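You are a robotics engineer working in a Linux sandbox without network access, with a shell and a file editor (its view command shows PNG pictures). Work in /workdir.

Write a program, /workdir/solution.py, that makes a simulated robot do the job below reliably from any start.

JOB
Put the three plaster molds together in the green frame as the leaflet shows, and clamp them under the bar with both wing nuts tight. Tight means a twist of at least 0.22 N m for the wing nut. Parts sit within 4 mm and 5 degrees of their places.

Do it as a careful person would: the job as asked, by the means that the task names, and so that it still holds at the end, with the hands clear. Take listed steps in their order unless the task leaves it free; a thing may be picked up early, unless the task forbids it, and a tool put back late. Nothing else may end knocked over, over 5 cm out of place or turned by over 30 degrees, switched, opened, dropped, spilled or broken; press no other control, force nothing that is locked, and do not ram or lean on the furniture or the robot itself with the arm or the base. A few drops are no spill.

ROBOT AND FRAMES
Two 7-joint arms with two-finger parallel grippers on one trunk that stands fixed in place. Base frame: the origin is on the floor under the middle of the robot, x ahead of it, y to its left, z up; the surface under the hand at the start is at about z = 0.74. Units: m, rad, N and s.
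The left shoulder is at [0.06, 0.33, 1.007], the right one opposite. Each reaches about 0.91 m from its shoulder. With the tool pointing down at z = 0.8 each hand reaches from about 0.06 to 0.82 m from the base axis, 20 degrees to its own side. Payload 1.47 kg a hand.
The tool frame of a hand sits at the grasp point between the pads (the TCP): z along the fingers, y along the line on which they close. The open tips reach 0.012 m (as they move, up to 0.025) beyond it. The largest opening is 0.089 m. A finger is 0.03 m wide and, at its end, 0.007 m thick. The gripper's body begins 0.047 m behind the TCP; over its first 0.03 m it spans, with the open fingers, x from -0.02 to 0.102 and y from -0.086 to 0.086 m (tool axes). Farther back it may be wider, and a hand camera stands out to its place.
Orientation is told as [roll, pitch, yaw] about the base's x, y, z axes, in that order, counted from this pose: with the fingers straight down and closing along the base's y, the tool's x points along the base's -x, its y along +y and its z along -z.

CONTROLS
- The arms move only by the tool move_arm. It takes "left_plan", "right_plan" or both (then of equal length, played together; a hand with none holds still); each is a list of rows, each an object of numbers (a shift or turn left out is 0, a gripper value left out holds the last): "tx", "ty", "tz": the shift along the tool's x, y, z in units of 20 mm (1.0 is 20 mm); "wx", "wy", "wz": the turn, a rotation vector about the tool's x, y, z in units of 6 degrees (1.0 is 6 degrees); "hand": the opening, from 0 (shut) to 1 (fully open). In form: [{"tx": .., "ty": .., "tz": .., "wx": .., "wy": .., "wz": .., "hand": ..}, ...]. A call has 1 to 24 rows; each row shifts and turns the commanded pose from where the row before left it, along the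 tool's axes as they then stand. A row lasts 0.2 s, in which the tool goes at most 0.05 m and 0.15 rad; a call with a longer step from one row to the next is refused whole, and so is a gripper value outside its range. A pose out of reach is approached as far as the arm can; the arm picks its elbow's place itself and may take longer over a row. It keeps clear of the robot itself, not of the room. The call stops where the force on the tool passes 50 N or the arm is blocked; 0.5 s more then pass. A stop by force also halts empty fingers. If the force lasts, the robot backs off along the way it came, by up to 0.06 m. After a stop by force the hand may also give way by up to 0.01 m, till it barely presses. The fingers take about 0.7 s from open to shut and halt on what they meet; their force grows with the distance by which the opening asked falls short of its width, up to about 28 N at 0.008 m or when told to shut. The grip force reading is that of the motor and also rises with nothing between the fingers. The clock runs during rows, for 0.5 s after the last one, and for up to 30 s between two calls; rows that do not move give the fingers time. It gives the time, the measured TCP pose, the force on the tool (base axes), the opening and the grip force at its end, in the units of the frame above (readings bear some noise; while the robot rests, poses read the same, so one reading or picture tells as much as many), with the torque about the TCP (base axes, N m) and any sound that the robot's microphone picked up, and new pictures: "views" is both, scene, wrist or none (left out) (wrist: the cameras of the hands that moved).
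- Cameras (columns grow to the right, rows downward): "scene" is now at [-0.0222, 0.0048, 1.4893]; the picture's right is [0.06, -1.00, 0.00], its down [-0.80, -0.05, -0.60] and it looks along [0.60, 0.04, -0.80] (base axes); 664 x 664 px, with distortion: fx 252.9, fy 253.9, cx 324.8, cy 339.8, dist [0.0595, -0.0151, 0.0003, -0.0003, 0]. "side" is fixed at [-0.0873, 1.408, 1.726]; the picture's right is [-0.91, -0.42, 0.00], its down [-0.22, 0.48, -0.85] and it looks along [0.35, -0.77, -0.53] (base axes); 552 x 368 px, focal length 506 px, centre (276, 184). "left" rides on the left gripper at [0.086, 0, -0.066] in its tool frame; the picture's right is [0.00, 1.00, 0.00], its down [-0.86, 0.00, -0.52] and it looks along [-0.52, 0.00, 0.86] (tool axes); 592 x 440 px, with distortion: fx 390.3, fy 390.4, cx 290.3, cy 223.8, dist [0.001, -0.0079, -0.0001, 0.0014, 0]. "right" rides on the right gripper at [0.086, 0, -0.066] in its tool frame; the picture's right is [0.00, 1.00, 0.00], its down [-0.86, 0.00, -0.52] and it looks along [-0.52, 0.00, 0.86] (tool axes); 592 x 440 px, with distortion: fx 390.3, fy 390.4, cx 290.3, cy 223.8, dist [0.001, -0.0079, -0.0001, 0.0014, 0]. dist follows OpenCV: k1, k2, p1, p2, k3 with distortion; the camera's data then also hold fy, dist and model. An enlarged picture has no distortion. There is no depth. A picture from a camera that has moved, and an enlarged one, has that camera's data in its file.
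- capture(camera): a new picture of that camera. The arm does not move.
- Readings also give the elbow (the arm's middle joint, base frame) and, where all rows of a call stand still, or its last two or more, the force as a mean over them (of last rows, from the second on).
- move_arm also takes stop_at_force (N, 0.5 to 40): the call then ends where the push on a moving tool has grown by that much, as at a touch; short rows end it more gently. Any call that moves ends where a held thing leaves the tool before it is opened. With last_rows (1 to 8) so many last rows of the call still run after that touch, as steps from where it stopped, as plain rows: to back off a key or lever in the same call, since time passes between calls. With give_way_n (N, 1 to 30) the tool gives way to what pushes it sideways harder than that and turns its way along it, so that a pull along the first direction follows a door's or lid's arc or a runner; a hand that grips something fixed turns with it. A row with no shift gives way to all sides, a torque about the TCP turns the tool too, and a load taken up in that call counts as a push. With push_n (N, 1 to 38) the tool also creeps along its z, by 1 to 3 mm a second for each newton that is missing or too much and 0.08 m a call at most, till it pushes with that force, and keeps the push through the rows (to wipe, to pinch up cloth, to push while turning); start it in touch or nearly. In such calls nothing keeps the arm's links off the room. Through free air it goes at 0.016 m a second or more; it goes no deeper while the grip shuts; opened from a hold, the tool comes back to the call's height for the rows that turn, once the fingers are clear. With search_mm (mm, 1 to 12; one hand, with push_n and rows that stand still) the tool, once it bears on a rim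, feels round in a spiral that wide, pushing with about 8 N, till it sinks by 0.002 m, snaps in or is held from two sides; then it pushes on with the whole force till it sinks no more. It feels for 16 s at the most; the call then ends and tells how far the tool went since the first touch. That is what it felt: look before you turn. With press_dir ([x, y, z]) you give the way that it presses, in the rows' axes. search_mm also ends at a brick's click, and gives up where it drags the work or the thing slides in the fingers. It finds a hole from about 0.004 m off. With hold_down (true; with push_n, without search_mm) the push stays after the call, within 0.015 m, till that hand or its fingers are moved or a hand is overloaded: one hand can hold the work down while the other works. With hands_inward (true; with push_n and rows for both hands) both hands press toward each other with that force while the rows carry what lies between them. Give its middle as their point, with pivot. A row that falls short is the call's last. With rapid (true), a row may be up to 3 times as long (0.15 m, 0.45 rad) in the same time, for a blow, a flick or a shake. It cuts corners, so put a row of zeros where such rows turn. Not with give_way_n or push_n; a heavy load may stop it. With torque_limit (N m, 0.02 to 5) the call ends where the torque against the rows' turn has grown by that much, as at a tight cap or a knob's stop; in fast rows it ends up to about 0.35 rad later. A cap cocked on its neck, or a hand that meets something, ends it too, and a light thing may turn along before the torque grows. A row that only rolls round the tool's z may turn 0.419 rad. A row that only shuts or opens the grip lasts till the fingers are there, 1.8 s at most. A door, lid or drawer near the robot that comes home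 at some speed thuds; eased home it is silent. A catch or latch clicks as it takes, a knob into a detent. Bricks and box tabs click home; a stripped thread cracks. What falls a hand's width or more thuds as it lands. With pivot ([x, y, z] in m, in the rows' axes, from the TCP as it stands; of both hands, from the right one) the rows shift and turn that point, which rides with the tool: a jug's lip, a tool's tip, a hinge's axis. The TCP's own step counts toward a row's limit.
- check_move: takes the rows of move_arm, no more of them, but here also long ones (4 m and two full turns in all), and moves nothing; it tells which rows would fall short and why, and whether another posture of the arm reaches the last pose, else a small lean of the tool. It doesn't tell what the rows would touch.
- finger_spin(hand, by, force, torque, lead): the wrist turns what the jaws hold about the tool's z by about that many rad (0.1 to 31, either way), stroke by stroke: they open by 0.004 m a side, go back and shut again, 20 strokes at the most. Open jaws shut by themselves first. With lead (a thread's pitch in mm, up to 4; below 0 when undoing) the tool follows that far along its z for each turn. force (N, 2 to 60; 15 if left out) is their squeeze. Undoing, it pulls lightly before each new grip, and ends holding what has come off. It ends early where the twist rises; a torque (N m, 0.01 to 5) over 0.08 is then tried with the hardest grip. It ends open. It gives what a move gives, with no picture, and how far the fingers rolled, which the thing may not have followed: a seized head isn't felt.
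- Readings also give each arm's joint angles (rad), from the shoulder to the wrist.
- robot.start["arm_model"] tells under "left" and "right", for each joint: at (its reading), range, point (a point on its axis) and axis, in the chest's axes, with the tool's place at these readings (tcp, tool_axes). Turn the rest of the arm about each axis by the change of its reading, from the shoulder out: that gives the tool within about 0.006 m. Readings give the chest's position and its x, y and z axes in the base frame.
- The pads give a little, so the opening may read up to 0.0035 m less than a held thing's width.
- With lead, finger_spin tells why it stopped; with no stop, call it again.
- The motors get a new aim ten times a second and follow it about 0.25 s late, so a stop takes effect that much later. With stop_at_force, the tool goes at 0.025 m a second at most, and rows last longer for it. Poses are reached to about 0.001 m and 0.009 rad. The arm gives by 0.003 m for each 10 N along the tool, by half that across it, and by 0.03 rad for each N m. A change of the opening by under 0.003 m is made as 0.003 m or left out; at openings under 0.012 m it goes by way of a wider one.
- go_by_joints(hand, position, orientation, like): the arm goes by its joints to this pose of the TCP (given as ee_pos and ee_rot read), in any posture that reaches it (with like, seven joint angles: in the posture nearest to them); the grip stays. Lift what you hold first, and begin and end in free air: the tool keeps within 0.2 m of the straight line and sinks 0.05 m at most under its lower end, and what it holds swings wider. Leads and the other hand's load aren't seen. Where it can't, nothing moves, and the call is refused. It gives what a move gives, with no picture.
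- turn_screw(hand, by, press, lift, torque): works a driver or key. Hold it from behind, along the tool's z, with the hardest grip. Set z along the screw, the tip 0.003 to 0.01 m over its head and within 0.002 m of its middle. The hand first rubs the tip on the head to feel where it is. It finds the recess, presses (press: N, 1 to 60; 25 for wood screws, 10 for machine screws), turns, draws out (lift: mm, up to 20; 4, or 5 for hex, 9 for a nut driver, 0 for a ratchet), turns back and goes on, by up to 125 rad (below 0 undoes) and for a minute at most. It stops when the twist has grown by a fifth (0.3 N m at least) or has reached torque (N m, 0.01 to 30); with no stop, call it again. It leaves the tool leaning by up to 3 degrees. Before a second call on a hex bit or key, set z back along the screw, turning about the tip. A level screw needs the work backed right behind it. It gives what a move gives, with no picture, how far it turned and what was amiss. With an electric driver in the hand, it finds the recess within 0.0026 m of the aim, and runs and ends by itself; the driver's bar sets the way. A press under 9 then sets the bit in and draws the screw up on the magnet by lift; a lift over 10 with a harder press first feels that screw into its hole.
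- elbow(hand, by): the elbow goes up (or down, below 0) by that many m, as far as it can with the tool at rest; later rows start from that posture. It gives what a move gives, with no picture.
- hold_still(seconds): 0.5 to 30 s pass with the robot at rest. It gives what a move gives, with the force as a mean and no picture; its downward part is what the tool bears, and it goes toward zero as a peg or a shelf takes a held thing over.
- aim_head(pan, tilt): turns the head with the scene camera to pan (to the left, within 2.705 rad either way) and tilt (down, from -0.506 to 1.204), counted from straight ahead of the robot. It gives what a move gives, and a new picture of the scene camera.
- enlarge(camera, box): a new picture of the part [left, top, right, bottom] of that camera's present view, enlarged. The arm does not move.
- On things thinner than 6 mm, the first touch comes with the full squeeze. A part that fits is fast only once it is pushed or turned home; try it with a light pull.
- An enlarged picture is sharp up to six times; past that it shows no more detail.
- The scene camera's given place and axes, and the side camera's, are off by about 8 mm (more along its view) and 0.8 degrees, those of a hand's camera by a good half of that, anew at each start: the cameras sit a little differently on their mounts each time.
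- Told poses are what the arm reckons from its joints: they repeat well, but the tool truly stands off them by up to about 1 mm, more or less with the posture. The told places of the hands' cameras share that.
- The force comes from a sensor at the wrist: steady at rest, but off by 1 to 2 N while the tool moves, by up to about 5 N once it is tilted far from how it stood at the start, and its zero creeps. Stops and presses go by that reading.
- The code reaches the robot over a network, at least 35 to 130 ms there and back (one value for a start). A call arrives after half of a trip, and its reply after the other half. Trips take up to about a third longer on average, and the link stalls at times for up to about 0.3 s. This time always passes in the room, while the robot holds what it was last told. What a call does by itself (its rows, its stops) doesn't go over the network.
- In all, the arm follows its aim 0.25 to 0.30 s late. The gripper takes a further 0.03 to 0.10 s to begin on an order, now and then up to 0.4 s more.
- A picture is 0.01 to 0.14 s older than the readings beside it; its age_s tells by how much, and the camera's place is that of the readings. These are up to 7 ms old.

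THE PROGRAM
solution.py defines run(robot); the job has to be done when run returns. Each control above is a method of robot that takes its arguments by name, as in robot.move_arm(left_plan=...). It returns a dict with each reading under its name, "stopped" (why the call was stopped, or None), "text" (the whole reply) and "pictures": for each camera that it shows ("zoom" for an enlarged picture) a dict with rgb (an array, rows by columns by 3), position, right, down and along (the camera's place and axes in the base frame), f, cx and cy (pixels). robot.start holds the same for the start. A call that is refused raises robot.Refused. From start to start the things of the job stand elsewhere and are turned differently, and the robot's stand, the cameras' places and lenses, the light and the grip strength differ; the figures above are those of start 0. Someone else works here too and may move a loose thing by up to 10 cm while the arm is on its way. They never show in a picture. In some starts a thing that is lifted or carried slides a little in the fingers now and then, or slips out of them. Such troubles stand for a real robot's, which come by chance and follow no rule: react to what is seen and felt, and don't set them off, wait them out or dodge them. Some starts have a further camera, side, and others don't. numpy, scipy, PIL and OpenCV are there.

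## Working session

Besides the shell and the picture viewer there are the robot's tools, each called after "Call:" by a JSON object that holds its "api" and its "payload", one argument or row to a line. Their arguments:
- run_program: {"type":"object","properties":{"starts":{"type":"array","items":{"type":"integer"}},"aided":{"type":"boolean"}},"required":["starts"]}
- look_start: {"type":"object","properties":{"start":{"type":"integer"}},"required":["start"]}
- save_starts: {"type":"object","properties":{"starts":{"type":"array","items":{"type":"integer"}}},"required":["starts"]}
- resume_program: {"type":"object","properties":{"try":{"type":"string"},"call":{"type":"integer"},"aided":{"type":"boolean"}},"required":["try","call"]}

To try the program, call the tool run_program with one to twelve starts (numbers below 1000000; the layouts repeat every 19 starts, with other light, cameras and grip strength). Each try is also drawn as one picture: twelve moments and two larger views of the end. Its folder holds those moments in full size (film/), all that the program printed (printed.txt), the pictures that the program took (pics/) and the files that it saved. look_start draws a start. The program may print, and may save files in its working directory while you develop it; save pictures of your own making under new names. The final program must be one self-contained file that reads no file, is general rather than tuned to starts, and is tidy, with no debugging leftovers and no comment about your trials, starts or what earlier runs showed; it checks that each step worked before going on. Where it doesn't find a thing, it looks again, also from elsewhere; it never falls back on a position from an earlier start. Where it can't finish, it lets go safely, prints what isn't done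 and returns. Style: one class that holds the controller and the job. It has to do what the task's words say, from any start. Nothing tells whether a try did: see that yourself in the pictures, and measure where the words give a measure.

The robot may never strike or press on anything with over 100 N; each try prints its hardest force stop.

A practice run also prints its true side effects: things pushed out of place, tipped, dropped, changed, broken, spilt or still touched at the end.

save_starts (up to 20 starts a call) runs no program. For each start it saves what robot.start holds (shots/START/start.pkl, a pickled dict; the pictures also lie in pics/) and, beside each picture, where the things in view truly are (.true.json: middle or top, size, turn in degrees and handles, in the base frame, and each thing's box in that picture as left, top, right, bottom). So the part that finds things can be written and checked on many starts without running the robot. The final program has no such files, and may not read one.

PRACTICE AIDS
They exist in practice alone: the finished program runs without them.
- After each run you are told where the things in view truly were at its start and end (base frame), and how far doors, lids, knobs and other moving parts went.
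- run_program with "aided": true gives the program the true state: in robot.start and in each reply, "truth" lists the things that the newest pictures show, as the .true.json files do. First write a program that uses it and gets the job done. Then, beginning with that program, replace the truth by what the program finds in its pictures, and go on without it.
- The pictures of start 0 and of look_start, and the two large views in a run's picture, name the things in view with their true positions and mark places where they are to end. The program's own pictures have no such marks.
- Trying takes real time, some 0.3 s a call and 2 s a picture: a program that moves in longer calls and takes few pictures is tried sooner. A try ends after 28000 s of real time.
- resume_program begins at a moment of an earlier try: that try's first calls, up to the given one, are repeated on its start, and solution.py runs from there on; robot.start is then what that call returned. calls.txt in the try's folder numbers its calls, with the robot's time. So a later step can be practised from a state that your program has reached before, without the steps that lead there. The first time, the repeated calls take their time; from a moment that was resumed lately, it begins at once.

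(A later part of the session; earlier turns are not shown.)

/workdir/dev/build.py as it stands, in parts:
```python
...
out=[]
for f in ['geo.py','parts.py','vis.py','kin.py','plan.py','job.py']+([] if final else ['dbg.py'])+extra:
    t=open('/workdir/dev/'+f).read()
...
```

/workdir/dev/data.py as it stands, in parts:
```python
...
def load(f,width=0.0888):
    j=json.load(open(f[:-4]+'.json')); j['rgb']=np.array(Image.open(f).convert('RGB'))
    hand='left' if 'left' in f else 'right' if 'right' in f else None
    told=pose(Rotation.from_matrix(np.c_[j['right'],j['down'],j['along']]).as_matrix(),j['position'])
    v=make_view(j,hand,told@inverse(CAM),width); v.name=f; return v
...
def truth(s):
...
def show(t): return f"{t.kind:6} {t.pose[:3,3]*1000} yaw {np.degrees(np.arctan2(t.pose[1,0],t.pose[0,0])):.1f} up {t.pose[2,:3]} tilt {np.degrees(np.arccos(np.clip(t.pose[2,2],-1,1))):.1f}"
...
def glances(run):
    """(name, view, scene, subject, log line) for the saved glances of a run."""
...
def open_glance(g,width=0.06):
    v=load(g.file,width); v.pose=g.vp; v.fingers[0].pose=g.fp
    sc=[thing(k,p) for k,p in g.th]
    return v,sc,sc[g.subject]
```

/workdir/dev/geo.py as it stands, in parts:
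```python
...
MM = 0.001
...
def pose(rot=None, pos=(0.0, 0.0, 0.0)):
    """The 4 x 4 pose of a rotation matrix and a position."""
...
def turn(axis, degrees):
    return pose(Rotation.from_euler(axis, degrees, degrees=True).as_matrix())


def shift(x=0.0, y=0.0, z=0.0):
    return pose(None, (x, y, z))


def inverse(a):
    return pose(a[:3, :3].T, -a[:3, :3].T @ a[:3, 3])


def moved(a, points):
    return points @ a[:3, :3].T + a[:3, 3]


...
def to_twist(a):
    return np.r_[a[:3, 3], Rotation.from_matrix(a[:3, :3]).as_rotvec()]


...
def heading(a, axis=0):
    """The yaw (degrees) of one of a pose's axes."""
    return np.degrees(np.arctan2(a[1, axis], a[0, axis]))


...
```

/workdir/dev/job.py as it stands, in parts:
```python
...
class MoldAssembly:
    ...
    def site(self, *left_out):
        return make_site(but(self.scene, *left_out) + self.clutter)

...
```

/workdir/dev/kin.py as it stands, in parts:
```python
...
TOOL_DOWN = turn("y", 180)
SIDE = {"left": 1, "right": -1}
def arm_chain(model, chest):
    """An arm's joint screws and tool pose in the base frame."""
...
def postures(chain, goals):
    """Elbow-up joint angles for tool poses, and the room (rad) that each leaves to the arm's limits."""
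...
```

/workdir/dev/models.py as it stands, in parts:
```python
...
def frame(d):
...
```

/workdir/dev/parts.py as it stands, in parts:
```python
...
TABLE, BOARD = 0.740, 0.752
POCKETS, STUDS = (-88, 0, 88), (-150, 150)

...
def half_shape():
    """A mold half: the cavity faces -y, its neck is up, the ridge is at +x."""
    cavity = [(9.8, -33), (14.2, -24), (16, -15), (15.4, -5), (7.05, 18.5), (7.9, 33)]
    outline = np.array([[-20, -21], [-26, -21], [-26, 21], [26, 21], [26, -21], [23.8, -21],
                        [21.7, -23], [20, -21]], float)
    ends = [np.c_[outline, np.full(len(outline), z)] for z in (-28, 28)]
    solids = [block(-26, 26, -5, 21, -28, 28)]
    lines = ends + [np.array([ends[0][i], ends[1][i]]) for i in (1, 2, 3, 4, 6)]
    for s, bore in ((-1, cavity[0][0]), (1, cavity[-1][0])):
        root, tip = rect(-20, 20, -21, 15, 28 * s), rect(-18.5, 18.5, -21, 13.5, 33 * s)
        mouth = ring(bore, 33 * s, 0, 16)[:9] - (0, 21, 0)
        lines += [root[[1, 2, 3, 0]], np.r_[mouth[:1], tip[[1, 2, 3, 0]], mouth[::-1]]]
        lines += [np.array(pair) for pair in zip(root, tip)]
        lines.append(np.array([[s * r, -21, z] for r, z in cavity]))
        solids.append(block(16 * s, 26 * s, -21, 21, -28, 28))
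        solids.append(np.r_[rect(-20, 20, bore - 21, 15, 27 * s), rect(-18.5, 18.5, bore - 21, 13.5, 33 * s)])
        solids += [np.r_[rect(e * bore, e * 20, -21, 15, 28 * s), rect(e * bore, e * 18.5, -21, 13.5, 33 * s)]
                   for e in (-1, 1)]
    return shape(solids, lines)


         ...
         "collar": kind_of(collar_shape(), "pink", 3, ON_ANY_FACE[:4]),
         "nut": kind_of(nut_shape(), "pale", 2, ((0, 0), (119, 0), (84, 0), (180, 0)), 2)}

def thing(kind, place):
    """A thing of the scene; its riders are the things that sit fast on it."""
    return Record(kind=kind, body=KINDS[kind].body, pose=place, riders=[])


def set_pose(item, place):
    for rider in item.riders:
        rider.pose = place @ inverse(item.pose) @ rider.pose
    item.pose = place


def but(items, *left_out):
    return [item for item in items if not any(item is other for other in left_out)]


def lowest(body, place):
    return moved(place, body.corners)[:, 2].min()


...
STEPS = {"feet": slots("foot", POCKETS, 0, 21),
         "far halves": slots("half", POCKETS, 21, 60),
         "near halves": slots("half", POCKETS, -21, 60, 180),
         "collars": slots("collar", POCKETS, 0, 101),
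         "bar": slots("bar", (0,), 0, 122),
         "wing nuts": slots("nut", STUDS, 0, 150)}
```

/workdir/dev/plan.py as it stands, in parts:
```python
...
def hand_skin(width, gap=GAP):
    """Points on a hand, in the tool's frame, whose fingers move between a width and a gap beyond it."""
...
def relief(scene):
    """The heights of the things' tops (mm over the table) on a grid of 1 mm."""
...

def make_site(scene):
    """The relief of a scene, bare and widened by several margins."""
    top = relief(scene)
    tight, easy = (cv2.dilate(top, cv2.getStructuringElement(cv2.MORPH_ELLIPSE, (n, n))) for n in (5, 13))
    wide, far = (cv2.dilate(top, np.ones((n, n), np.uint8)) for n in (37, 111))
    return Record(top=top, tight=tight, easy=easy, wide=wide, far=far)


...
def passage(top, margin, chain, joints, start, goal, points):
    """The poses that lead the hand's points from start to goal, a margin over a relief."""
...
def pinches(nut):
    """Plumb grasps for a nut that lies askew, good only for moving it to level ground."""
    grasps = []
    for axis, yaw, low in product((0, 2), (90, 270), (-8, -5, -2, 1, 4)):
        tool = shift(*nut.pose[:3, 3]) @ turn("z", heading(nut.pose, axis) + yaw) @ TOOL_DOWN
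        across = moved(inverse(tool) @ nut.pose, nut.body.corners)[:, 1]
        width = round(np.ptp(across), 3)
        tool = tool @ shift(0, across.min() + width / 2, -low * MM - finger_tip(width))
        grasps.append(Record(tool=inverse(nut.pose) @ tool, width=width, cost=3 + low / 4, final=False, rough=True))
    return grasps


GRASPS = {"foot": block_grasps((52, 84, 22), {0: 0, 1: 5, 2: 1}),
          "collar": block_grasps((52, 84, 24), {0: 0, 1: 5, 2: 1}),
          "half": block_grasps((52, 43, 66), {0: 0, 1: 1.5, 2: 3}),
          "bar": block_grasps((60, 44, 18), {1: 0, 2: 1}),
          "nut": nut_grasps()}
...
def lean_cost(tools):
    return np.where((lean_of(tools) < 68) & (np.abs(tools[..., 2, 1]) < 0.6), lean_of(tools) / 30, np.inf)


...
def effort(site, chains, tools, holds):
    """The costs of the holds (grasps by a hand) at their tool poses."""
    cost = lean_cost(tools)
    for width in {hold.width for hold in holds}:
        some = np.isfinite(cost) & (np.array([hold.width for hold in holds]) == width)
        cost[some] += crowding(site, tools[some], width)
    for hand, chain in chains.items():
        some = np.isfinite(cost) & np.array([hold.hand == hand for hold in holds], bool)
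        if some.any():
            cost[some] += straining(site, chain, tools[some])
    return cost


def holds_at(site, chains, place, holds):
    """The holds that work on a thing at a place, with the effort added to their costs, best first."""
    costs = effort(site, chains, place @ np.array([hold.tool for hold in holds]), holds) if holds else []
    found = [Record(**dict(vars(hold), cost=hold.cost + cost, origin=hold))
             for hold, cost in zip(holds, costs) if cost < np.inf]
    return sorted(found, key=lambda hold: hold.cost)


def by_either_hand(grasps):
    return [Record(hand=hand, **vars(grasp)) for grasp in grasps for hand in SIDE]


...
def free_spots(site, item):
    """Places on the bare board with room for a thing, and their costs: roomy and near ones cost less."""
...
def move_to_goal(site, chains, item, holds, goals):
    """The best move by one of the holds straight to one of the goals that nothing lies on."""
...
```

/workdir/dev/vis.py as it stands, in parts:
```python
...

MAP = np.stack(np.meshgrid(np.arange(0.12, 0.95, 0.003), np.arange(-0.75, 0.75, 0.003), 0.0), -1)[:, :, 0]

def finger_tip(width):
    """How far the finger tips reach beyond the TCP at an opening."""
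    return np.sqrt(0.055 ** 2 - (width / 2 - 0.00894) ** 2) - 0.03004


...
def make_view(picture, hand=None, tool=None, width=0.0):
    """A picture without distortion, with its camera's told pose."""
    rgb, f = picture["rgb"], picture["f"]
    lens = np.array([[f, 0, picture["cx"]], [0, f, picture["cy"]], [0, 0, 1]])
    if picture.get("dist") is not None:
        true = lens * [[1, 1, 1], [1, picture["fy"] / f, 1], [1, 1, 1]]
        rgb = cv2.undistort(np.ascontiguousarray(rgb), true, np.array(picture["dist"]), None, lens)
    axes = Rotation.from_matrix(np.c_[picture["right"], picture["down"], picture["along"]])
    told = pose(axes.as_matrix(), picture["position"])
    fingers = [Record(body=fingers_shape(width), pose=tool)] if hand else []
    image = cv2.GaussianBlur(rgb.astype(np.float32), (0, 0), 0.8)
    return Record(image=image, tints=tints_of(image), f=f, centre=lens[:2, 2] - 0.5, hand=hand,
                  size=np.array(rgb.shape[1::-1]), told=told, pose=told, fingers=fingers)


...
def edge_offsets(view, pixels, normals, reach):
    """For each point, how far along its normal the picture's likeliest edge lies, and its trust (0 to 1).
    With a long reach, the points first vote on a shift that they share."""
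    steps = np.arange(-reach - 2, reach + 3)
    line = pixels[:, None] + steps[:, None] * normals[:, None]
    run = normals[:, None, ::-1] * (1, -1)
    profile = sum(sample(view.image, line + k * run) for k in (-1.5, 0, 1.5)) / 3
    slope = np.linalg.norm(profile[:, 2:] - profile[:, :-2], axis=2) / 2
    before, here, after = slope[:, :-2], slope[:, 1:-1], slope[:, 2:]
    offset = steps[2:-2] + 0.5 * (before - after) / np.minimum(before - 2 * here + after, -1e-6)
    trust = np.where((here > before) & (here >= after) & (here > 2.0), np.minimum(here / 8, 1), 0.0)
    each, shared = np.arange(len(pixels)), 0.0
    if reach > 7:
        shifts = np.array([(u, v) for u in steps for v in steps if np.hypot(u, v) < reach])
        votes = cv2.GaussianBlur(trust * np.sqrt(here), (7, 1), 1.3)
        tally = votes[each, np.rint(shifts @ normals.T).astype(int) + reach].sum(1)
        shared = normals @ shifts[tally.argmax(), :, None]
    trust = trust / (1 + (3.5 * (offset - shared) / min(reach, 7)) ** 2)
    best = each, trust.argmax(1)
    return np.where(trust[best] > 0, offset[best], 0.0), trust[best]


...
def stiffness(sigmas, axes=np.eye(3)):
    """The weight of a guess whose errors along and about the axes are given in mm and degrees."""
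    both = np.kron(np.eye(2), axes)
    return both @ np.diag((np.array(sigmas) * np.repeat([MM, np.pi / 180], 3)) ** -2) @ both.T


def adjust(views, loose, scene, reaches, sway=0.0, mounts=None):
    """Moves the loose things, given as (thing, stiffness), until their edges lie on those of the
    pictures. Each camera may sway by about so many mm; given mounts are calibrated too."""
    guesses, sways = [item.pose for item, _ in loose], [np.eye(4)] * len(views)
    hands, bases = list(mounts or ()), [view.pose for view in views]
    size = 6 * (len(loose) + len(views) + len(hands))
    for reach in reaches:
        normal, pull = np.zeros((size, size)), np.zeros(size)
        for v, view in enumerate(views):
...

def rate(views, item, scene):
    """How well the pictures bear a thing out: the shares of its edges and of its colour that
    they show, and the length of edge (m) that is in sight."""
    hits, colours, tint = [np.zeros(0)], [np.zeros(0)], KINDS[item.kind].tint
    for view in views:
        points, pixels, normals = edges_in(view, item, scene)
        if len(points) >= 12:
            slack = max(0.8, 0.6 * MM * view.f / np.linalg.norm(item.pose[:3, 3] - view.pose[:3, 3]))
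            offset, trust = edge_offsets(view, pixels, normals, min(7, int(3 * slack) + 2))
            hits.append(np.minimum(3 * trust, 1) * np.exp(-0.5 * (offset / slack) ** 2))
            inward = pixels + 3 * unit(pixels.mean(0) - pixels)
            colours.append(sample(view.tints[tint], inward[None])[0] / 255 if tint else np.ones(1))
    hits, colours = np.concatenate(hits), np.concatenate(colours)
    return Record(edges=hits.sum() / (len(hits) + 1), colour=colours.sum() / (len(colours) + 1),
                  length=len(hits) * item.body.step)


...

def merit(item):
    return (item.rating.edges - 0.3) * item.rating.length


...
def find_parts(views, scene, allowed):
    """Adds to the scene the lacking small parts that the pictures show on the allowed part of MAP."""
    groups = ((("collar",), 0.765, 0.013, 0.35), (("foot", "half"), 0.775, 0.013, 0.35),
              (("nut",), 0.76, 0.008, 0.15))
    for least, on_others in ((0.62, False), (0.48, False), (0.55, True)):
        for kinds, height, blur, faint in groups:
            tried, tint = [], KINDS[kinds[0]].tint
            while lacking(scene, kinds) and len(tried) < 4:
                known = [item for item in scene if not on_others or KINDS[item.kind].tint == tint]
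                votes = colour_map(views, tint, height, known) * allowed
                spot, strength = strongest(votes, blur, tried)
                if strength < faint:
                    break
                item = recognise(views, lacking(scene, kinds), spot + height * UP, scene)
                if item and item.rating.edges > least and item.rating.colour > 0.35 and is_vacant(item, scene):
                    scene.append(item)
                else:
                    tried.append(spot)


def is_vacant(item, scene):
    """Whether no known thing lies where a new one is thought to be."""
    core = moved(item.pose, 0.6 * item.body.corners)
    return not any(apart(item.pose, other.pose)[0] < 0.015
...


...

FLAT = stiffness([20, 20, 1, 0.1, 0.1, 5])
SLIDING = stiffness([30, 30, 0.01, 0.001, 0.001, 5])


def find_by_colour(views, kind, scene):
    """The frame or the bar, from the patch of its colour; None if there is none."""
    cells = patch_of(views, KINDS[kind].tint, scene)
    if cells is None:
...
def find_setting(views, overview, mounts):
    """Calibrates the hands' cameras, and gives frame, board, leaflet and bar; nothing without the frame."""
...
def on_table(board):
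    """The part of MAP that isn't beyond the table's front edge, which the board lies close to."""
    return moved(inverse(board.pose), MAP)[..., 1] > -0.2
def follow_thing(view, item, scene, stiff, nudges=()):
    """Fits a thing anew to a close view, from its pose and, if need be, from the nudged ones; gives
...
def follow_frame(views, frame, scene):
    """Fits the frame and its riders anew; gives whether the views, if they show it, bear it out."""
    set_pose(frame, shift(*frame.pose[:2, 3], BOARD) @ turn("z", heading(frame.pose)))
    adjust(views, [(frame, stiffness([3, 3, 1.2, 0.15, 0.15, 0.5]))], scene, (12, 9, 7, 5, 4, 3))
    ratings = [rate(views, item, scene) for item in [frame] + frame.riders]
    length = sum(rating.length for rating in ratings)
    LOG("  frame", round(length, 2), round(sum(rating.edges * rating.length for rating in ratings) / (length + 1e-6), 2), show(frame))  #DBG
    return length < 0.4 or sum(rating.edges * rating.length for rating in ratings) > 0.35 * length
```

View /tmp/a.png

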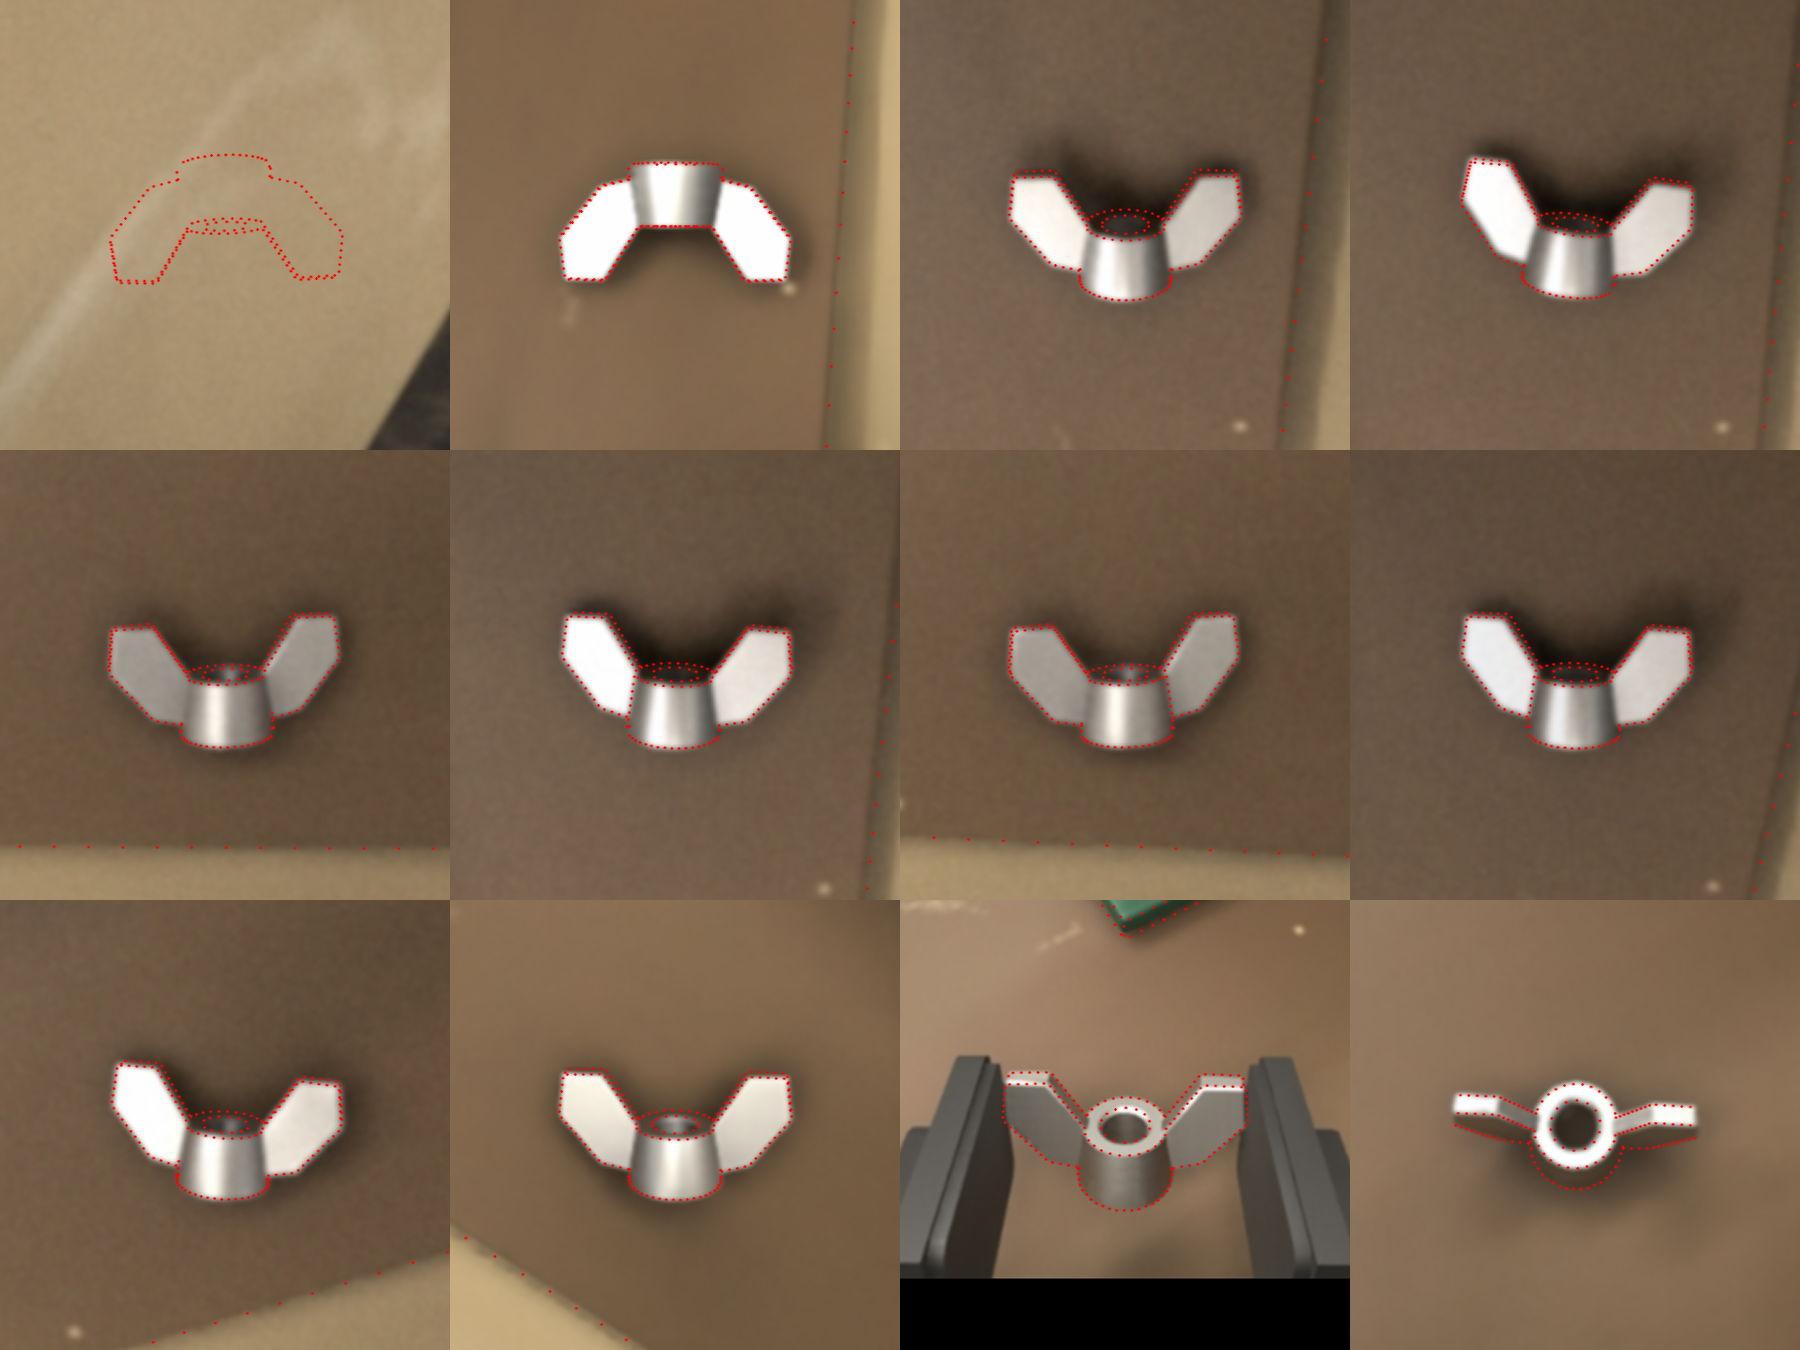

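```bash
cd /workdir/runs/013_start1; awk '/^TIGHTEN/{p=1} p' log.txt | grep -v "  frame\|saved\|depths\|  off" | sed 's/R[0-9./]* //; s/np.float32//g; s/the commanded pose is now the measured one//' | cut -c1-150 | awk '/twist/{printf "%s(%s>%s,%s) ", $2,$3,$4,$5; next} {print}' | cut -c1-400; grep -n "regrip" log.txt | head -20
```

```text
TIGHTEN nut [509.3, 100.4, 897.3] yaw -165.1 tilt 0.6 0.08
  glance nut [510.1, 99.5, 897.6] yaw -165.1 tilt 0.7 e0.83 c0.84 l0.26 moved [ 0.2  0.1  0.6  0.7 -0.   0.2]
  width 0.004 0.0033
29.9(0.03>0.04,0.004) 59.9(0.04>0.04,0.004) 90.0(0.04>0.04,0.004) 119.7(0.04>0.03,0.004)   regrip 0.004 [-1.4  0.8  0.6] [-0.06  0.09  0.  ] 0.9245
149.7(0.0>0.04,0.004) 179.9(0.04>0.03,0.004) 209.9(0.03>0.04,0.004) 239.8(0.04>0.05,0.004) 269.8(0.05>0.04,0.004) 299.9(0.04>0.04,0.004)   regrip 0.004 [-1.5  0.3  0.3] [-0.03  0.12  0.  ] 0.9231
330.3(0.0>0.05,0.004) 360.1(0.05>0.04,0.004) 390.2(0.04>0.04,0.004) 420.1(0.04>0.04,0.004) 450.4(0.04>0.04,0.004) 480.1(0.04>0.05,0.004)   regrip 0.004 [0.  0.7 0.5] [-0.11  0.03  0.03] 0.9224
510.2(0.03>0.0,0.004) 540.1(0.0>0.03,0.004) 570.1(0.03>0.04,0.004) 600.2(0.04>0.04,0.004) 630.5(0.04>0.05,0.004) 660.2(0.05>0.05,0.004)   regrip 0.004 [0.6 0.3 0.3] [-0.07  0.1   0.02] 0.922
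690.1(0.02>0.03,0.004) 720.3(0.03>0.05,0.004) 750.4(0.05>0.08,0.004)   stop stopped in row 7 (left hand): the torque grew by the amount asked;  [-1.2  1.1  0.5] [-0.05  0.09 -0.05]
765.7(0.08>-0.05,0.004) TIGHTEN nut [508.2, -201.4, 899.7] yaw -155.8 tilt 0.9 0.08
  glance nut [511.4, -200.1, 900.1] yaw -155.7 tilt 0.6 e0.88 c0.81 l0.26 moved [ 1.9  0.8  0.   0.4  0.  -0. ]
  width 0.004 0.0033
30.0(0.03>0.04,0.004) 59.9(0.04>0.03,0.004) 90.0(0.03>0.06,0.004)   regrip 0.004 [-3.3 -1.7  0.9] [-0.09  0.05  0.02] 0.9262
119.6(0.02>0.06,0.004) 150.1(0.06>0.06,0.004) 179.7(0.06>0.06,0.004) 209.8(0.06>0.07,0.004) 239.8(0.07>0.09,0.004) TIGHTEN nut [508.6, -198.9, 898.6] yaw 144.3 tilt 0.9 0.2
  glance nut [511.2, -201.4, 898.4] yaw 144.4 tilt 0.8 e0.83 c0.79 l0.25 moved [ 3.  -2.2 -0.1 -0.1  0.1  0.1]
  width 0.004 0.0033
30.1(0.06>0.1,0.004)   regrip 0.004 [-2.9 -1.3  1.4] [-0.02  0.03  0.03] 0.9249
60.2(0.03>0.12,0.004) 89.9(0.12>0.14,0.004) 119.8(0.14>0.15,0.004) 150.1(0.15>0.18,0.004) 179.7(0.18>0.21,0.004) TIGHTEN nut [511.0, 100.9, 895.8] yaw 148.8 tilt 0.9 0.2
  glance nut [510.8, 98.9, 895.0] yaw 149.0 tilt 0.1 e0.82 c0.83 l0.26 moved [ 0.7 -1.   0.1 -0.6  0.7  0.3]
  width 0.004 0.0033
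  stop stopped in row 2 (left hand): the torque grew by the amount asked;  [1.5 1.1 2.1] [0.13 0.31 0.05]
0.2(0.06>0.05,0.004) TIGHTEN nut [511.7, 99.8, 894.9] yaw 148.8 tilt 0.3 0.32
  glance nut [510.8, 98.9, 895.1] yaw 148.9 tilt 0.4 e0.85 c0.82 l0.25 moved [-0.6 -0.2  0.4 -0.6  0.6  0.1]
  width 0.004 0.0033
  stop stopped in row 2 (left hand): the torque grew by the amount asked;  [1.9 1.4 0.7] [-0.2  -0.2   0.21]
0.5(0.02>0.21,0.004) TIGHTEN nut [506.9, -200.4, 895.0] yaw 144.5 tilt 0.9 0.32
  glance nut [511.5, -201.3, 897.8] yaw 144.7 tilt 0.6 e0.85 c0.78 l0.24 moved [ 3.3 -2.5 -0.1  0.3 -0.4  0.2]
  width 0.004 0.0033
29.7(-0.01>0.2,0.004)   regrip 0.004 [-2.9 -1.1  1. ] [-0.04  0.03  0.11] 0.924
59.3(0.11>0.26,0.004) 89.3(0.26>0.25,0.004) 119.1(0.25>0.3,0.0044) 149.1(0.3>0.35,0.0044) TIGHTEN nut [509.0, -199.6, 896.6] yaw 175.5 tilt 0.8 0.32
  glance nut [511.9, -200.5, 897.6] yaw 175.7 tilt 0.7 e0.86 c0.81 l0.25 moved [ 2.6 -0.7 -0.1 -0.3 -0.1  0.4]
  width 0.004 0.0033
29.2(0.1>0.36,0.0044) TIGHTEN nut [513.6, 101.2, 897.7] yaw 148.3 tilt 0.4 0.32
  glance nut [511.1, 98.8, 895.4] yaw 148.8 tilt 0.6 e0.83 c0.82 l0.25 moved [-0.6 -1.8  0.2  0.   0.3  0.4]
  width 0.004 0.0033
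  stop stopped in row 3 (left hand): the torque grew by the amount asked;  [1.9 0.9 0.7] [0.1  0.37 0.22]
0.3(0.05>0.22,0.004) 
1203:  regrip 0.004 [-0.6  1.5  0.3] [-0.12 -0.05  0.02] 0.929
1204:  regrip 0.004 [-0.6  0.2  0.4] [-0.06 -0.06  0.02] 0.9286
1205:  regrip 0.004 [-0.6  1.5  0. ] [-0.07 -0.05  0.02] 0.9278
1206:  regrip 0.004 [-0.3  0.   0.6] [-0.1  -0.02  0.  ] 0.9276
1207:  regrip 0.004 [-0.6  1.3  0.5] [-0.08 -0.05  0.03] 0.9269
1208:  regrip 0.004 [-0.8  1.   0.4] [-0.03  0.01  0.02] 0.9256
1209:  regrip 0.004 [-0.5 -1.   0.1] [-0.07 -0.04  0.03] 0.9256
1210:  regrip 0.004 [-0.9  0.6  0.7] [-0.13 -0.11  0.02] 0.9251
1509:  regrip 0.004 [ 1.1 -1.8  0.4] [-0.18 -0.02 -0.01] 0.9281
1511:  regrip 0.004 [ 1.1 -2.1  0.2] [-0.15 -0.07 -0.02] 0.9276
1513:  regrip 0.004 [ 0.3 -1.8  0.2] [-0.18 -0.14 -0.02] 0.9265
1514:  regrip 0.004 [ 0.6 -1.7  0.2] [-0.19 -0.08 -0.02] 0.926
1515:  regrip 0.004 [ 0.9 -1.7  0.3] [-0.17  0.   -0.03] 0.9256
1516:  regrip 0.004 [ 1.2 -2.  -0.2] [-0.18 -0.01 -0.04] 0.925
1517:  regrip 0.004 [-1.1 -2.2 -0.3] [-0.14 -0.06 -0.01] 0.9241
1518:  regrip 0.004 [ 0.3 -1.8  0.5] [-0.18 -0.05 -0.04] 0.9242
1533:  regrip 0.004 [-1.4  0.8  0.6] [-0.06  0.09  0.  ] 0.9245
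1541:  regrip 0.004 [-1.5  0.3  0.3] [-0.03  0.12  0.  ] 0.9231
1549:  regrip 0.004 [0.  0.7 0.5] [-0.11  0.03  0.03] 0.9224
1557:  regrip 0.004 [0.6 0.3 0.3] [-0.07  0.1   0.02] 0.922
```

```bash
cd /workdir/runs/013_start1; ls | grep -v "^g[0-9]"; cat printed.txt; grep -n "" calls.txt | sed -n '1175,1215p' | cut -c1-150; tail -3 calls.txt | cut -c1-200; ls film
```

```text
calls.txt
film
film.png
log.txt
pics
printed.txt
solution.py
The molds are together and clamped.
1175:1175 2463.1 s move_arm
1176:1176 2464.5 s move_arm
1177:1177 2465.8 s move_arm
1178:1178 2467.8 s move_arm
1179:1179 2468.7 s move_arm
1180:1180 2474.3 s move_arm
1181:1181 2475.6 s move_arm
1182:1182 2480.3 s move_arm
1183:1183 2480.4 s capture
1184:1184 2485.3 s move_arm
1185:1185 2485.4 s capture
1186:1186 2489.9 s move_arm
1187:1187 2489.9 s capture
1188:1188 2494.5 s move_arm
1189:1189 2498.9 s move_arm
1190:1190 2504.5 s move_arm
1191:1191 2505.7 s move_arm
1192:1192 2505.8 s capture
1193:1193 2507.0 s move_arm
1194:1194 2510.5 s move_arm
1195:1195 2514.1 s move_arm
1196:1196 2515.9 s move_arm
1197:1197 2517.1 s move_arm
1198:1198 2519.1 s move_arm
1199:1199 2520.0 s move_arm
1200:1200 2525.7 s move_arm
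1201:1201 2526.9 s move_arm
1202:1202 2531.5 s move_arm
1203:1203 2531.6 s capture
1204:1204 2536.4 s move_arm
1205:1205 2536.6 s capture
1206:1206 2541.1 s move_arm
1207:1207 2541.2 s capture
1208:1208 2545.9 s move_arm
1209:1209 2550.3 s move_arm
1210:1210 2555.9 s move_arm
1211:1211 2557.2 s move_arm
1212:1212 2557.3 s capture
1213:1213 2558.4 s move_arm
1214:1214 2561.8 s move_arm
1215:1215 2565.4 s move_arm
1460 3100.0 s move_arm
1461 3101.8 s move_arm
1462 3106.7 s move_arm
00_0s.png
01_50s.png
02_166s.png
03_268s.png
04_525s.png
05_782s.png
06_1073s.png
07_1317s.png
08_1796s.png
09_2196s.png
10_2845s.png
11_3107s.png
```

```bash
cd /workdir/dev; cp vis.py /tmp/vis_before.py; python - <<'E'
s=open('vis.py').read()
s=s.replace('''    image = cv2.GaussianBlur(rgb.astype(np.float32), (0, 0), 0.8)
''','''    image = cv2.GaussianBlur(rgb.astype(np.float32) ** GAMMA, (0, 0), 0.8) ** (1 / GAMMA)
''')
s=s.replace('''MAP = np.stack(''','''GAMMA = 2.2
MAP = np.stack(''')
old=s[s.index("    slope = np.linalg.norm(profile[:, 2:]"):s.index("    each, shared = ")]
new='''    contrast = np.linalg.norm(profile[:, 3:-1] - profile[:, 1:-3], axis=2) / 2
    light = profile ** GAMMA
    slope = np.linalg.norm(light[:, 2:] - light[:, :-2], axis=2)
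    before, here, after = slope[:, :-2], slope[:, 1:-1], slope[:, 2:]
    offset = steps[2:-2] + 0.5 * (before - after) / np.minimum(before - 2 * here + after, -1e-6)
    trust = np.where((here > before) & (here >= after) & (contrast > 2.0), np.minimum(contrast / 8, 1), 0.0)
'''
s=s.replace(old,new).replace("trust * np.sqrt(here)","trust * np.sqrt(contrast)")
open('vis.py','w').write(s)
E
cat > /tmp/e.py <<'E'
from data import *
from plan import *
run='/workdir/runs/013_start1'
G=glances(run)
fs=sorted(glob.glob(run+'/pics/*.png'),key=lambda f:int(f.split('/')[-1].split('_')[0])); fs=[f for f in fs if '/000_' not in f]
ov=load(fs[0]); views=[load(f) for f in fs[1:13]]; mounts={h:np.eye(4) for h in SIDE}
t0=time.time()
scene=find_setting(views,ov,mounts); print(time.time()-t0); find_parts(views,scene,on_table(scene[1])); print(time.time()-t0)
print({h:(to_twist(m)*1000).round(1) for h,m in mounts.items()})
RESTING = stiffness([4, 4, 2, 3, 3, 4])
adjust(views,[(i,RESTING) for i in scene if i.kind in ('foot','half','collar')]+[(scene[0],FLAT)],scene,(5,4,3),0.5,mounts)
print({h:(to_twist(m)*1000).round(1) for h,m in mounts.items()})
for t in scene: print(show(t))
Z={'foot':(763,773,751),'half':(785,812,773),'collar':(764,853),'nut':(764,752,895),'bar':(761,874)}
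res={}
for n,g in G.items():
    if 27<=int(n[1:])<=46: continue
    k,p=g.th[g.subject]
    if np.linalg.norm(g.fp[:3,3]-p[:3,3])<0.06 or p[2,2]<0.998: continue
    v,sc,it=open_glance(g,0.066); v.pose=v.told@mounts[v.hand]
    z=min(Z[it.kind],key=lambda z:abs(z-1000*it.pose[2,3]))
    if abs(z-1000*it.pose[2,3])>3.5 or (it.kind=='nut' and z==895): continue
    t=thing(it.kind,it.pose); adjust([v],[(t,stiffness([9,9,9,3,3,4]))],but(sc,it),(5,4,4,3,3))
    f=thing('frame',sc[0].pose); adjust([v],[(f,stiffness([3,3,3,.15,.15,1]))],sc[1:],(5,4,4,3,3))
    res.setdefault((v.hand,it.kind,z),[]).append([1000*t.pose[2,3]-z, 1000*f.pose[2,3]-752 if rate([v],f,sc[1:]).length>1.2 else np.nan, rate([v],t,but(sc,it)).edges])
for k in sorted(res): r=np.array(res[k]); print(k,len(r),np.nanmean(r,0),r.std(0)[0].round(2))
E
./py /tmp/e.py 2>/dev/null
```

```text
6.3572468757629395
31.10000467300415
{'left': array([  0.5,  -1.9,  -5.6,   5.5,  -5.1, -13.8]), 'right': array([ 1.4, -3. ,  2.2,  8.1,  0.8, -4.7])}
{'left': array([  0.4,  -2.1,  -5.9,   4.9,  -4.7, -13.2]), 'right': array([ 2.3, -4.3,  2.4,  4.9, -1. , -5.4])}
frame  [509.67 -51.35 751.5 ] yaw -90.0 up [ 0. -0.  1.] tilt 0.2
board  [450.07 -50.53 752.  ] yaw -90.0 up [ 0. -0.  1.] tilt 0.0
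leaflet [685.29 -64.16 741.  ] yaw -76.8 up [ 0. -0.  1.] tilt 0.0
bar    [389.6  -51.23 761.6 ] yaw -90.0 up [ 0. -0.  1.] tilt 0.1
collar [ 590.85 -474.96  759.88] yaw 167.6 up [ 0.03 -0.15  0.99] tilt 8.8
collar [ 379.35 -452.48  763.31] yaw 167.7 up [ 0.07 -0.21  0.97] tilt 13.0
collar [ 484.59 -387.19  765.53] yaw 86.1 up [-0.02  0.01  1.  ] tilt 1.5
foot   [564.65 284.47 763.2 ] yaw 89.9 up [0. 0. 1.] tilt 0.3
foot   [320.31 321.66 763.13] yaw 71.9 up [0.   0.01 1.  ] tilt 0.5
foot   [449.68 284.5  763.18] yaw 90.0 up [0. 0. 1.] tilt 0.2
half   [ 643.04 -308.81  774.13] yaw 0.1 up [ 0.01 -0.01  1.  ] tilt 0.8
half   [449.55 189.23 785.72] yaw -90.3 up [ 0. -0.  1.] tilt 0.1
half   [ 295.31 -216.29  786.57] yaw -35.1 up [-0. -0.  1.] tilt 0.3
half   [349.69 204.11 785.56] yaw 98.5 up [ 0. -0.  1.] tilt 0.0
half   [550.41 192.38 785.55] yaw -131.6 up [-0.  0.  1.] tilt 0.1
half   [ 429.93 -271.56  786.47] yaw -173.9 up [ 0. -0.  1.] tilt 0.2
nut    [318.   -80.46 760.62] yaw -172.2 up [ 0.01  0.86 -0.52] tilt 121.1
nut    [263.85 166.3  752.26] yaw 112.7 up [0.   0.01 1.  ] tilt 0.5
('left', 'foot', 763) 5 [0.36  nan 0.95] 0.25
('left', 'foot', 773) 3 [0.6  0.39 0.95] 0.18
('left', 'half', 785) 6 [1.34  nan 0.88] 0.23
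('left', 'half', 812) 11 [ 1.81 -0.11  0.84] 0.18
('right', 'bar', 761) 1 [2.24  nan 0.99] 0.0
('right', 'bar', 874) 1 [1.56  nan 0.98] 0.0
('right', 'collar', 764) 1 [1.17  nan 0.98] 0.0
('right', 'collar', 853) 3 [0.45 0.51 0.98] 0.12
('right', 'half', 773) 1 [2.84  nan 0.89] 0.0
('right', 'half', 785) 3 [2.33  nan 0.9 ] 0.39
('right', 'half', 812) 11 [2.53 0.4  0.85] 0.39
('right', 'nut', 752) 1 [0.77  nan 0.85] 0.0
('right', 'nut', 764) 2 [3.11 1.28 0.84] 0.37
```

```bash
cd /workdir/dev; cat > /tmp/f.py <<'E'
exec(open('/tmp/e.py').read().split("for t in scene: print")[0])
T=truth(1)
for n,g in G.items():
    k,p=g.th[g.subject]
    if np.linalg.norm(g.fp[:3,3]-p[:3,3])<0.06 or p[2,2]<0.998: continue
    off=np.array([0,-1*MM,0]) if k=='half' else np.array([0,0,-0.5*MM]) if k=='nut' else np.zeros(3)
    tr=[t for t in T if t[0]==k and np.linalg.norm(t[1]-p[:3,3])<0.005]
    if not tr: continue
    v,sc,it=open_glance(g,0.066); v.pose=v.told@mounts[v.hand]
    t=thing(it.kind,it.pose); adjust([v],[(t,stiffness([9,9,9,3,3,4]))],but(sc,it),(5,4,4,3,3))
    u=thing(it.kind,shift(*t.pose[:2,3],tr[0][1][2]-off[2])@turn('z',heading(t.pose))); adjust([v],[(u,SLIDING)],but(sc,it),(7,5,4,4,3,3))
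    print(n,v.hand,k,'free',(moved(t.pose,off)-tr[0][1])@g.fp[:3,:3]*1000,'fixed',(moved(u.pose,off)-tr[0][1])@g.fp[:3,:3]*1000)
E
./py /tmp/f.py 2>/dev/null | tail -12
```

```text
{'left': array([  0.5,  -1.9,  -5.6,   5.5,  -5.1, -13.8]), 'right': array([ 1.4, -3. ,  2.2,  8.1,  0.8, -4.7])}
{'left': array([  0.4,  -2.1,  -5.9,   4.9,  -4.7, -13.2]), 'right': array([ 2.3, -4.3,  2.4,  4.9, -1. , -5.4])}
g001 left foot free [-0.35  0.55 -0.8 ] fixed [-0.55  0.54 -0.01]
g005 left foot free [-0.77  0.84 -0.47] fixed [-1.01  0.83 -0.  ]
g010 left foot free [-0.58  0.93 -0.09] fixed [-0.84  0.92  0.23]
g015 right half free [ 1.52 -0.37 -2.44] fixed [ 0.11 -0.19 -0.  ]
g019 left half free [ 0.82  0.88 -1.3 ] fixed [ 0.15  0.83 -0.01]
g023 left half free [-0.04  0.89 -1.5 ] fixed [-0.66  0.88  0.  ]
g047 left half free [ 0.71 -1.09 -0.99] fixed [ 0.11 -1.08 -0.  ]
g064 right half free [ 0.84  0.36 -2.84] fixed [-0.4   0.68 -0.  ]
g076 right half free [ 1.57  1.26 -2.73] fixed [0.56 1.54 0.01]
g148 right collar free [ 0.88  0.65 -1.17] fixed [0.57 0.62 0.  ]
```

```bash
cd /workdir/dev; cat > /tmp/g.py <<'E'
from data import *
from plan import *
G=glances('/workdir/runs/013_start1'); 
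def T(n,f,k=3):
    t=time.time()
    for _ in range(k): r=f()
    print(n,round((time.time()-t)/k,3)); return r
v,sc,it=T('open',lambda:open_glance(G['g023']))
T('relief',lambda:relief(sc)); site=T('site',lambda:make_site(but(sc,it)))
sc[0].riders=[t for t in sc if t.kind=='foot']
T('frame',lambda:follow_frame([v],sc[0],sc)); T('thing',lambda:follow_thing(v,it,sc,stiffness([4,4,2,3,3,4])))
st=pickle.load(open('/workdir/shots/1/start.pkl','rb')); chest=pose(np.array(st['chest axes']).T,st['chest position']); chains={h:arm_chain(st['arm_model'][h],chest) for h in SIDE}
h=T('holds',lambda:holds_at(site,chains,it.pose,by_either_hand(GRASPS['half']))); print(len(h),len(GRASPS['half']))
goals=[sc[0].pose@s for s in STEPS['far halves'][1]]
T('goal',lambda:move_to_goal(site,chains,it,h,goals))
j=postures(chains['left'],g:=np.array([G['g023'].fp]))[0][0]
T('passage',lambda:passage(site.wide,0.02,chains['left'],j,g[0],shift(0,-0.3,0)@g[0]@turn('z',90),hand_skin(0.052)))
T('passage',lambda:passage(site.tight,0.002,chains['left'],j,g[0],shift(0,0,-0.04)@g[0],hand_skin(0.052)))
T('skin',lambda:hand_skin.__wrapped__(0.05))
T('spots',lambda:free_spots(site,it))
E
./py /tmp/g.py
```

```text
open 0.049
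relief 0.057
site 0.066
frame 0.052
thing 0.063
holds 0.73
778 3200
goal 0.072
passage 0.011
passage 0.007
skin 0.003
spots 0.01
```

```bash
cd /workdir/dev; python - <<'E'
def edit(f, pairs):
    s=open(f).read()
    for a,b in pairs:
        assert s.count(a)==1,(f,a,s.count(a))
        s=s.replace(a,b)
    open(f,'w').write(s)
edit('parts.py',[
("cavity = [(9.8, -33), (14.2, -24), (16, -15), (15.4, -5), (7.05, 18.5), (7.9, 33)]","cavity = [(10, -33), (14.5, -24), (16, -15), (15.6, -5), (7, 19.6), (8, 33)]"),
("[21.7, -23], [20, -21]]","[21.5, -23.3], [20, -21]]"),
("((0, 0), (119, 0), (84, 0), (180, 0)), 2)","((0, 0), (119, 0), (97, 18), (97, -18), (180, 0)), 2)"),
("POCKETS, STUDS =","FLOORS = BOARD + np.array([-12, 0, 10, 27, 89, 113]) * MM\nPOCKETS, STUDS ="),
])
edit('vis.py',[
('''FLAT = stiffness([20, 20, 1, 0.1, 0.1, 5])
SLIDING = stiffness([30, 30, 0.01, 0.001, 0.001, 5])


''',''),
('''def adjust(views, loose''','''FLAT = stiffness([20, 20, 1, 0.1, 0.1, 5])
SLIDING = stiffness([30, 30, 0.01, 0.001, 0.001, 5])
RESTING = stiffness([4, 4, 2, 3, 3, 4])
SETTLED = stiffness([1, 1, 0.01, 0.01, 0.01, 1])


def adjust(views, loose'''),
('''def rate(views, item, scene):''','''def fit_at_height(views, item, scene, z, below):
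    """Heights are known better than they are seen: a thing that seems to be near z is fitted there."""
    if -below < item.pose[2, 3] - z < 0.004:
        item.pose = shift(z=z - item.pose[2, 3]) @ item.pose
        adjust(views, [(item, SLIDING)], scene, (7, 5, 4, 3))


def settle(views, item, scene):
    """Levels a resting thing that seems nearly level, and sets it on the floor that it is near."""
    upwards = item.pose[2, :3]
    if np.abs(item.body.corners @ (upwards - np.rint(upwards))).max() < 1.7 * MM:
        item.pose = item.pose @ pose(Rotation.align_vectors([upwards], [np.rint(upwards)])[0].as_matrix())
    gaps = FLOORS - lowest(item.body, item.pose)
    fit_at_height(views, item, scene, item.pose[2, 3] + gaps[np.abs(gaps).argmin()], 0.003)


def rate(views, item, scene):'''),
('''def merit(item):''','''def is_convincing(item, least):
    return item.rating.edges > least and item.rating.colour > 0.35 and item.rating.length > 6 * item.body.radius


def merit(item):'''),
('''                if item and item.rating.edges > least and item.rating.colour > 0.35 and is_vacant(item, scene):
''','''                if item and is_convincing(item, least) and is_vacant(item, scene):
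                    settle(views, item, scene)
'''),
('''    set_pose(frame, shift(*frame.pose[:2, 3], BOARD) @ turn("z", heading(frame.pose)))
    adjust(views, [(frame, stiffness([3, 3, 1.2, 0.15, 0.15, 0.5]))], scene, (12, 9, 7, 5, 4, 3))
''','''    adjust(views, [(frame, stiffness([3, 3, 0.01, 0.001, 0.001, 0.5]))], scene, (12, 9, 7, 5, 4, 3))
'''),
])
edit('plan.py',[
('''def make_site(scene):
    """The relief of a scene, bare and widened by several margins."""''','''def make_site(scene, misses=()):
    """The relief of a scene, bare and widened by several margins, and the tool poses that failed in it."""'''),
("wide=wide, far=far)","wide=wide, far=far, misses=misses)"),
('''    grasps = []
    for axis, yaw, low in product((0, 2), (90, 270), (-8, -5, -2, 1, 4)):
        tool = shift(*nut.pose[:3, 3]) @ turn("z", heading(nut.pose, axis) + yaw) @ TOOL_DOWN
        across = moved(inverse(tool) @ nut.pose, nut.body.corners)[:, 1]
        width = round(np.ptp(across), 3)
        tool = tool @ shift(0, across.min() + width / 2, -low * MM - finger_tip(width))
        grasps.append(Record(tool=inverse(nut.pose) @ tool, width=width, cost=3 + low / 4, final=False, rough=True))
''','''    grasps = []
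    for axis, yaw, lift in product((0, 2), (90, 270), np.arange(1.5, 14, 3) * MM):
        tool = shift(*nut.pose[:3, 3]) @ turn("z", heading(nut.pose, axis) + yaw) @ TOOL_DOWN
        corners = moved(inverse(tool) @ nut.pose, nut.body.corners)
        ends = corners[[corners[:, 1].argmin(), corners[:, 1].argmax()]]
        width, tips = round(np.ptp(ends[:, 1]), 3), corners[:, 2].max() - lift
        short = max(0.0, ends[:, 2].max() + 0.004 - tips)
        tool = tool @ shift(*ends.mean(0)[:2], tips - finger_tip(width))
        grasps.append(Record(tool=inverse(nut.pose) @ tool, width=width, cost=3 + 500 * short, final=False, rough=True))
'''),
('''    cost = lean_cost(tools)
''','''    cost = lean_cost(tools)
    for missed in site.misses:
        gaps = np.linalg.norm(tools[:, :3] - missed[:3], axis=1)
        cost += 1.5 * (gaps < (0.3, 0.3, 0.3, 0.03)).all(1)
'''),
])
E
python -c "
import scipy; print(scipy.__version__)
from scipy.spatial.transform import Rotation as R
import numpy as np
u=np.array([0.02,0.01,1]);u/=np.linalg.norm(u)
r=R.align_vectors([u],[np.rint(u)])[0]; print(r.as_rotvec(), u@r.as_matrix())"
```

```text
1.16.1
[-0.00999833  0.01999667  0.        ] [7.16009868e-18 1.84532587e-18 1.00000000e+00]
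```

```bash
cd /workdir; python - <<'E'
import json,glob,collections
c=collections.Counter()
for f in glob.glob('shots/*/pics/*.true.json'):
    d=json.load(open(f))
    for t in d['things']:
        c[t['name']]+=1
        if c[t['name']]==1: print(f,t)
print(c, set(k for f in glob.glob('shots/*/pics/*.true.json') for k in json.load(open(f))))
E
grep "^  frame" runs/013_start1/log.txt | awk '$2>0.4{print $3}' | sort | uniq -c | tr '\n' ' '
```

```text
shots/3/pics/000_side.true.json {'name': 'mold foot', 'centre': [0.571, 0.326, 0.762], 'size': [0.052, 0.084, 0.022], 'yaw': -110.0, 'tilt': 13, 'foot_top_z': [0.74, 0.784], 'box': [204, 279, 246, 312]}
shots/3/pics/000_side.true.json {'name': 'mold half', 'centre': [0.472, 0.249, 0.785], 'size': [0.052, 0.044, 0.066], 'yaw': 170.0, 'tilt': 0, 'foot_top_z': [0.752, 0.818], 'box': [243, 233, 270, 268]}
shots/3/pics/000_side.true.json {'name': 'mold collar', 'centre': [0.398, -0.433, 0.758], 'size': [0.052, 0.084, 0.024], 'yaw': 129.0, 'tilt': 8, 'foot_top_z': [0.74, 0.776], 'box': [193, 105, 221, 123]}
shots/3/pics/000_side.true.json {'name': 'clamp bar', 'centre': [0.34, 0.0, 0.761], 'size': [0.336, 0.044, 0.018], 'yaw': -90.0, 'tilt': 0, 'foot_top_z': [0.752, 0.77], 'box': [244, 147, 305, 225]}
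shots/3/pics/000_side.true.json {'name': 'wing nut', 'centre': [0.265, -0.017, 0.759], 'size': [0.046, 0.019, 0.023], 'yaw': 152.0, 'tilt': 119, 'foot_top_z': [0.745, 0.773], 'box': [286, 169, 303, 178]}
shots/3/pics/000_side.true.json {'name': 'mold frame', 'centre': [0.46, 0.0, 0.821], 'size': [0.336, 0.112, 0.139], 'yaw': -90.0, 'tilt': 0, 'foot_top_z': [0.752, 0.891], 'box': [192, 123, 272, 242]}
shots/8/pics/000_side.true.json {'name': 'mold board', 'centre': [0.5, 0.1, 0.746], 'size': [0.78, 0.33, 0.012], 'yaw': -90.0, 'tilt': 0, 'foot_top_z': [0.74, 0.752], 'box': [143, 105, 418, 321]}
Counter({'mold half': 456, 'mold foot': 228, 'mold collar': 228, 'wing nut': 152, 'clamp bar': 76, 'mold frame': 44, 'mold board': 32}) {'things', 'time_s'}
      1 0.49       2 0.5       2 0.52       1 0.53       1 0.54       3 0.55       3 0.57       2 0.58       1 0.59       5 0.6       4 0.61       3 0.62       2 0.63       5 0.64       7 0.65       2 0.66       6 0.67       4 0.68      11 0.69      10 0.7       9 0.71      13 0.72      10 0.73       8 0.74      16 0.75      10 0.76      12 0.77      12 0.78       7 0.79       8 0.8       2 0.81       2 0.82       1 0.85       1 0.87       1 0.88 
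```

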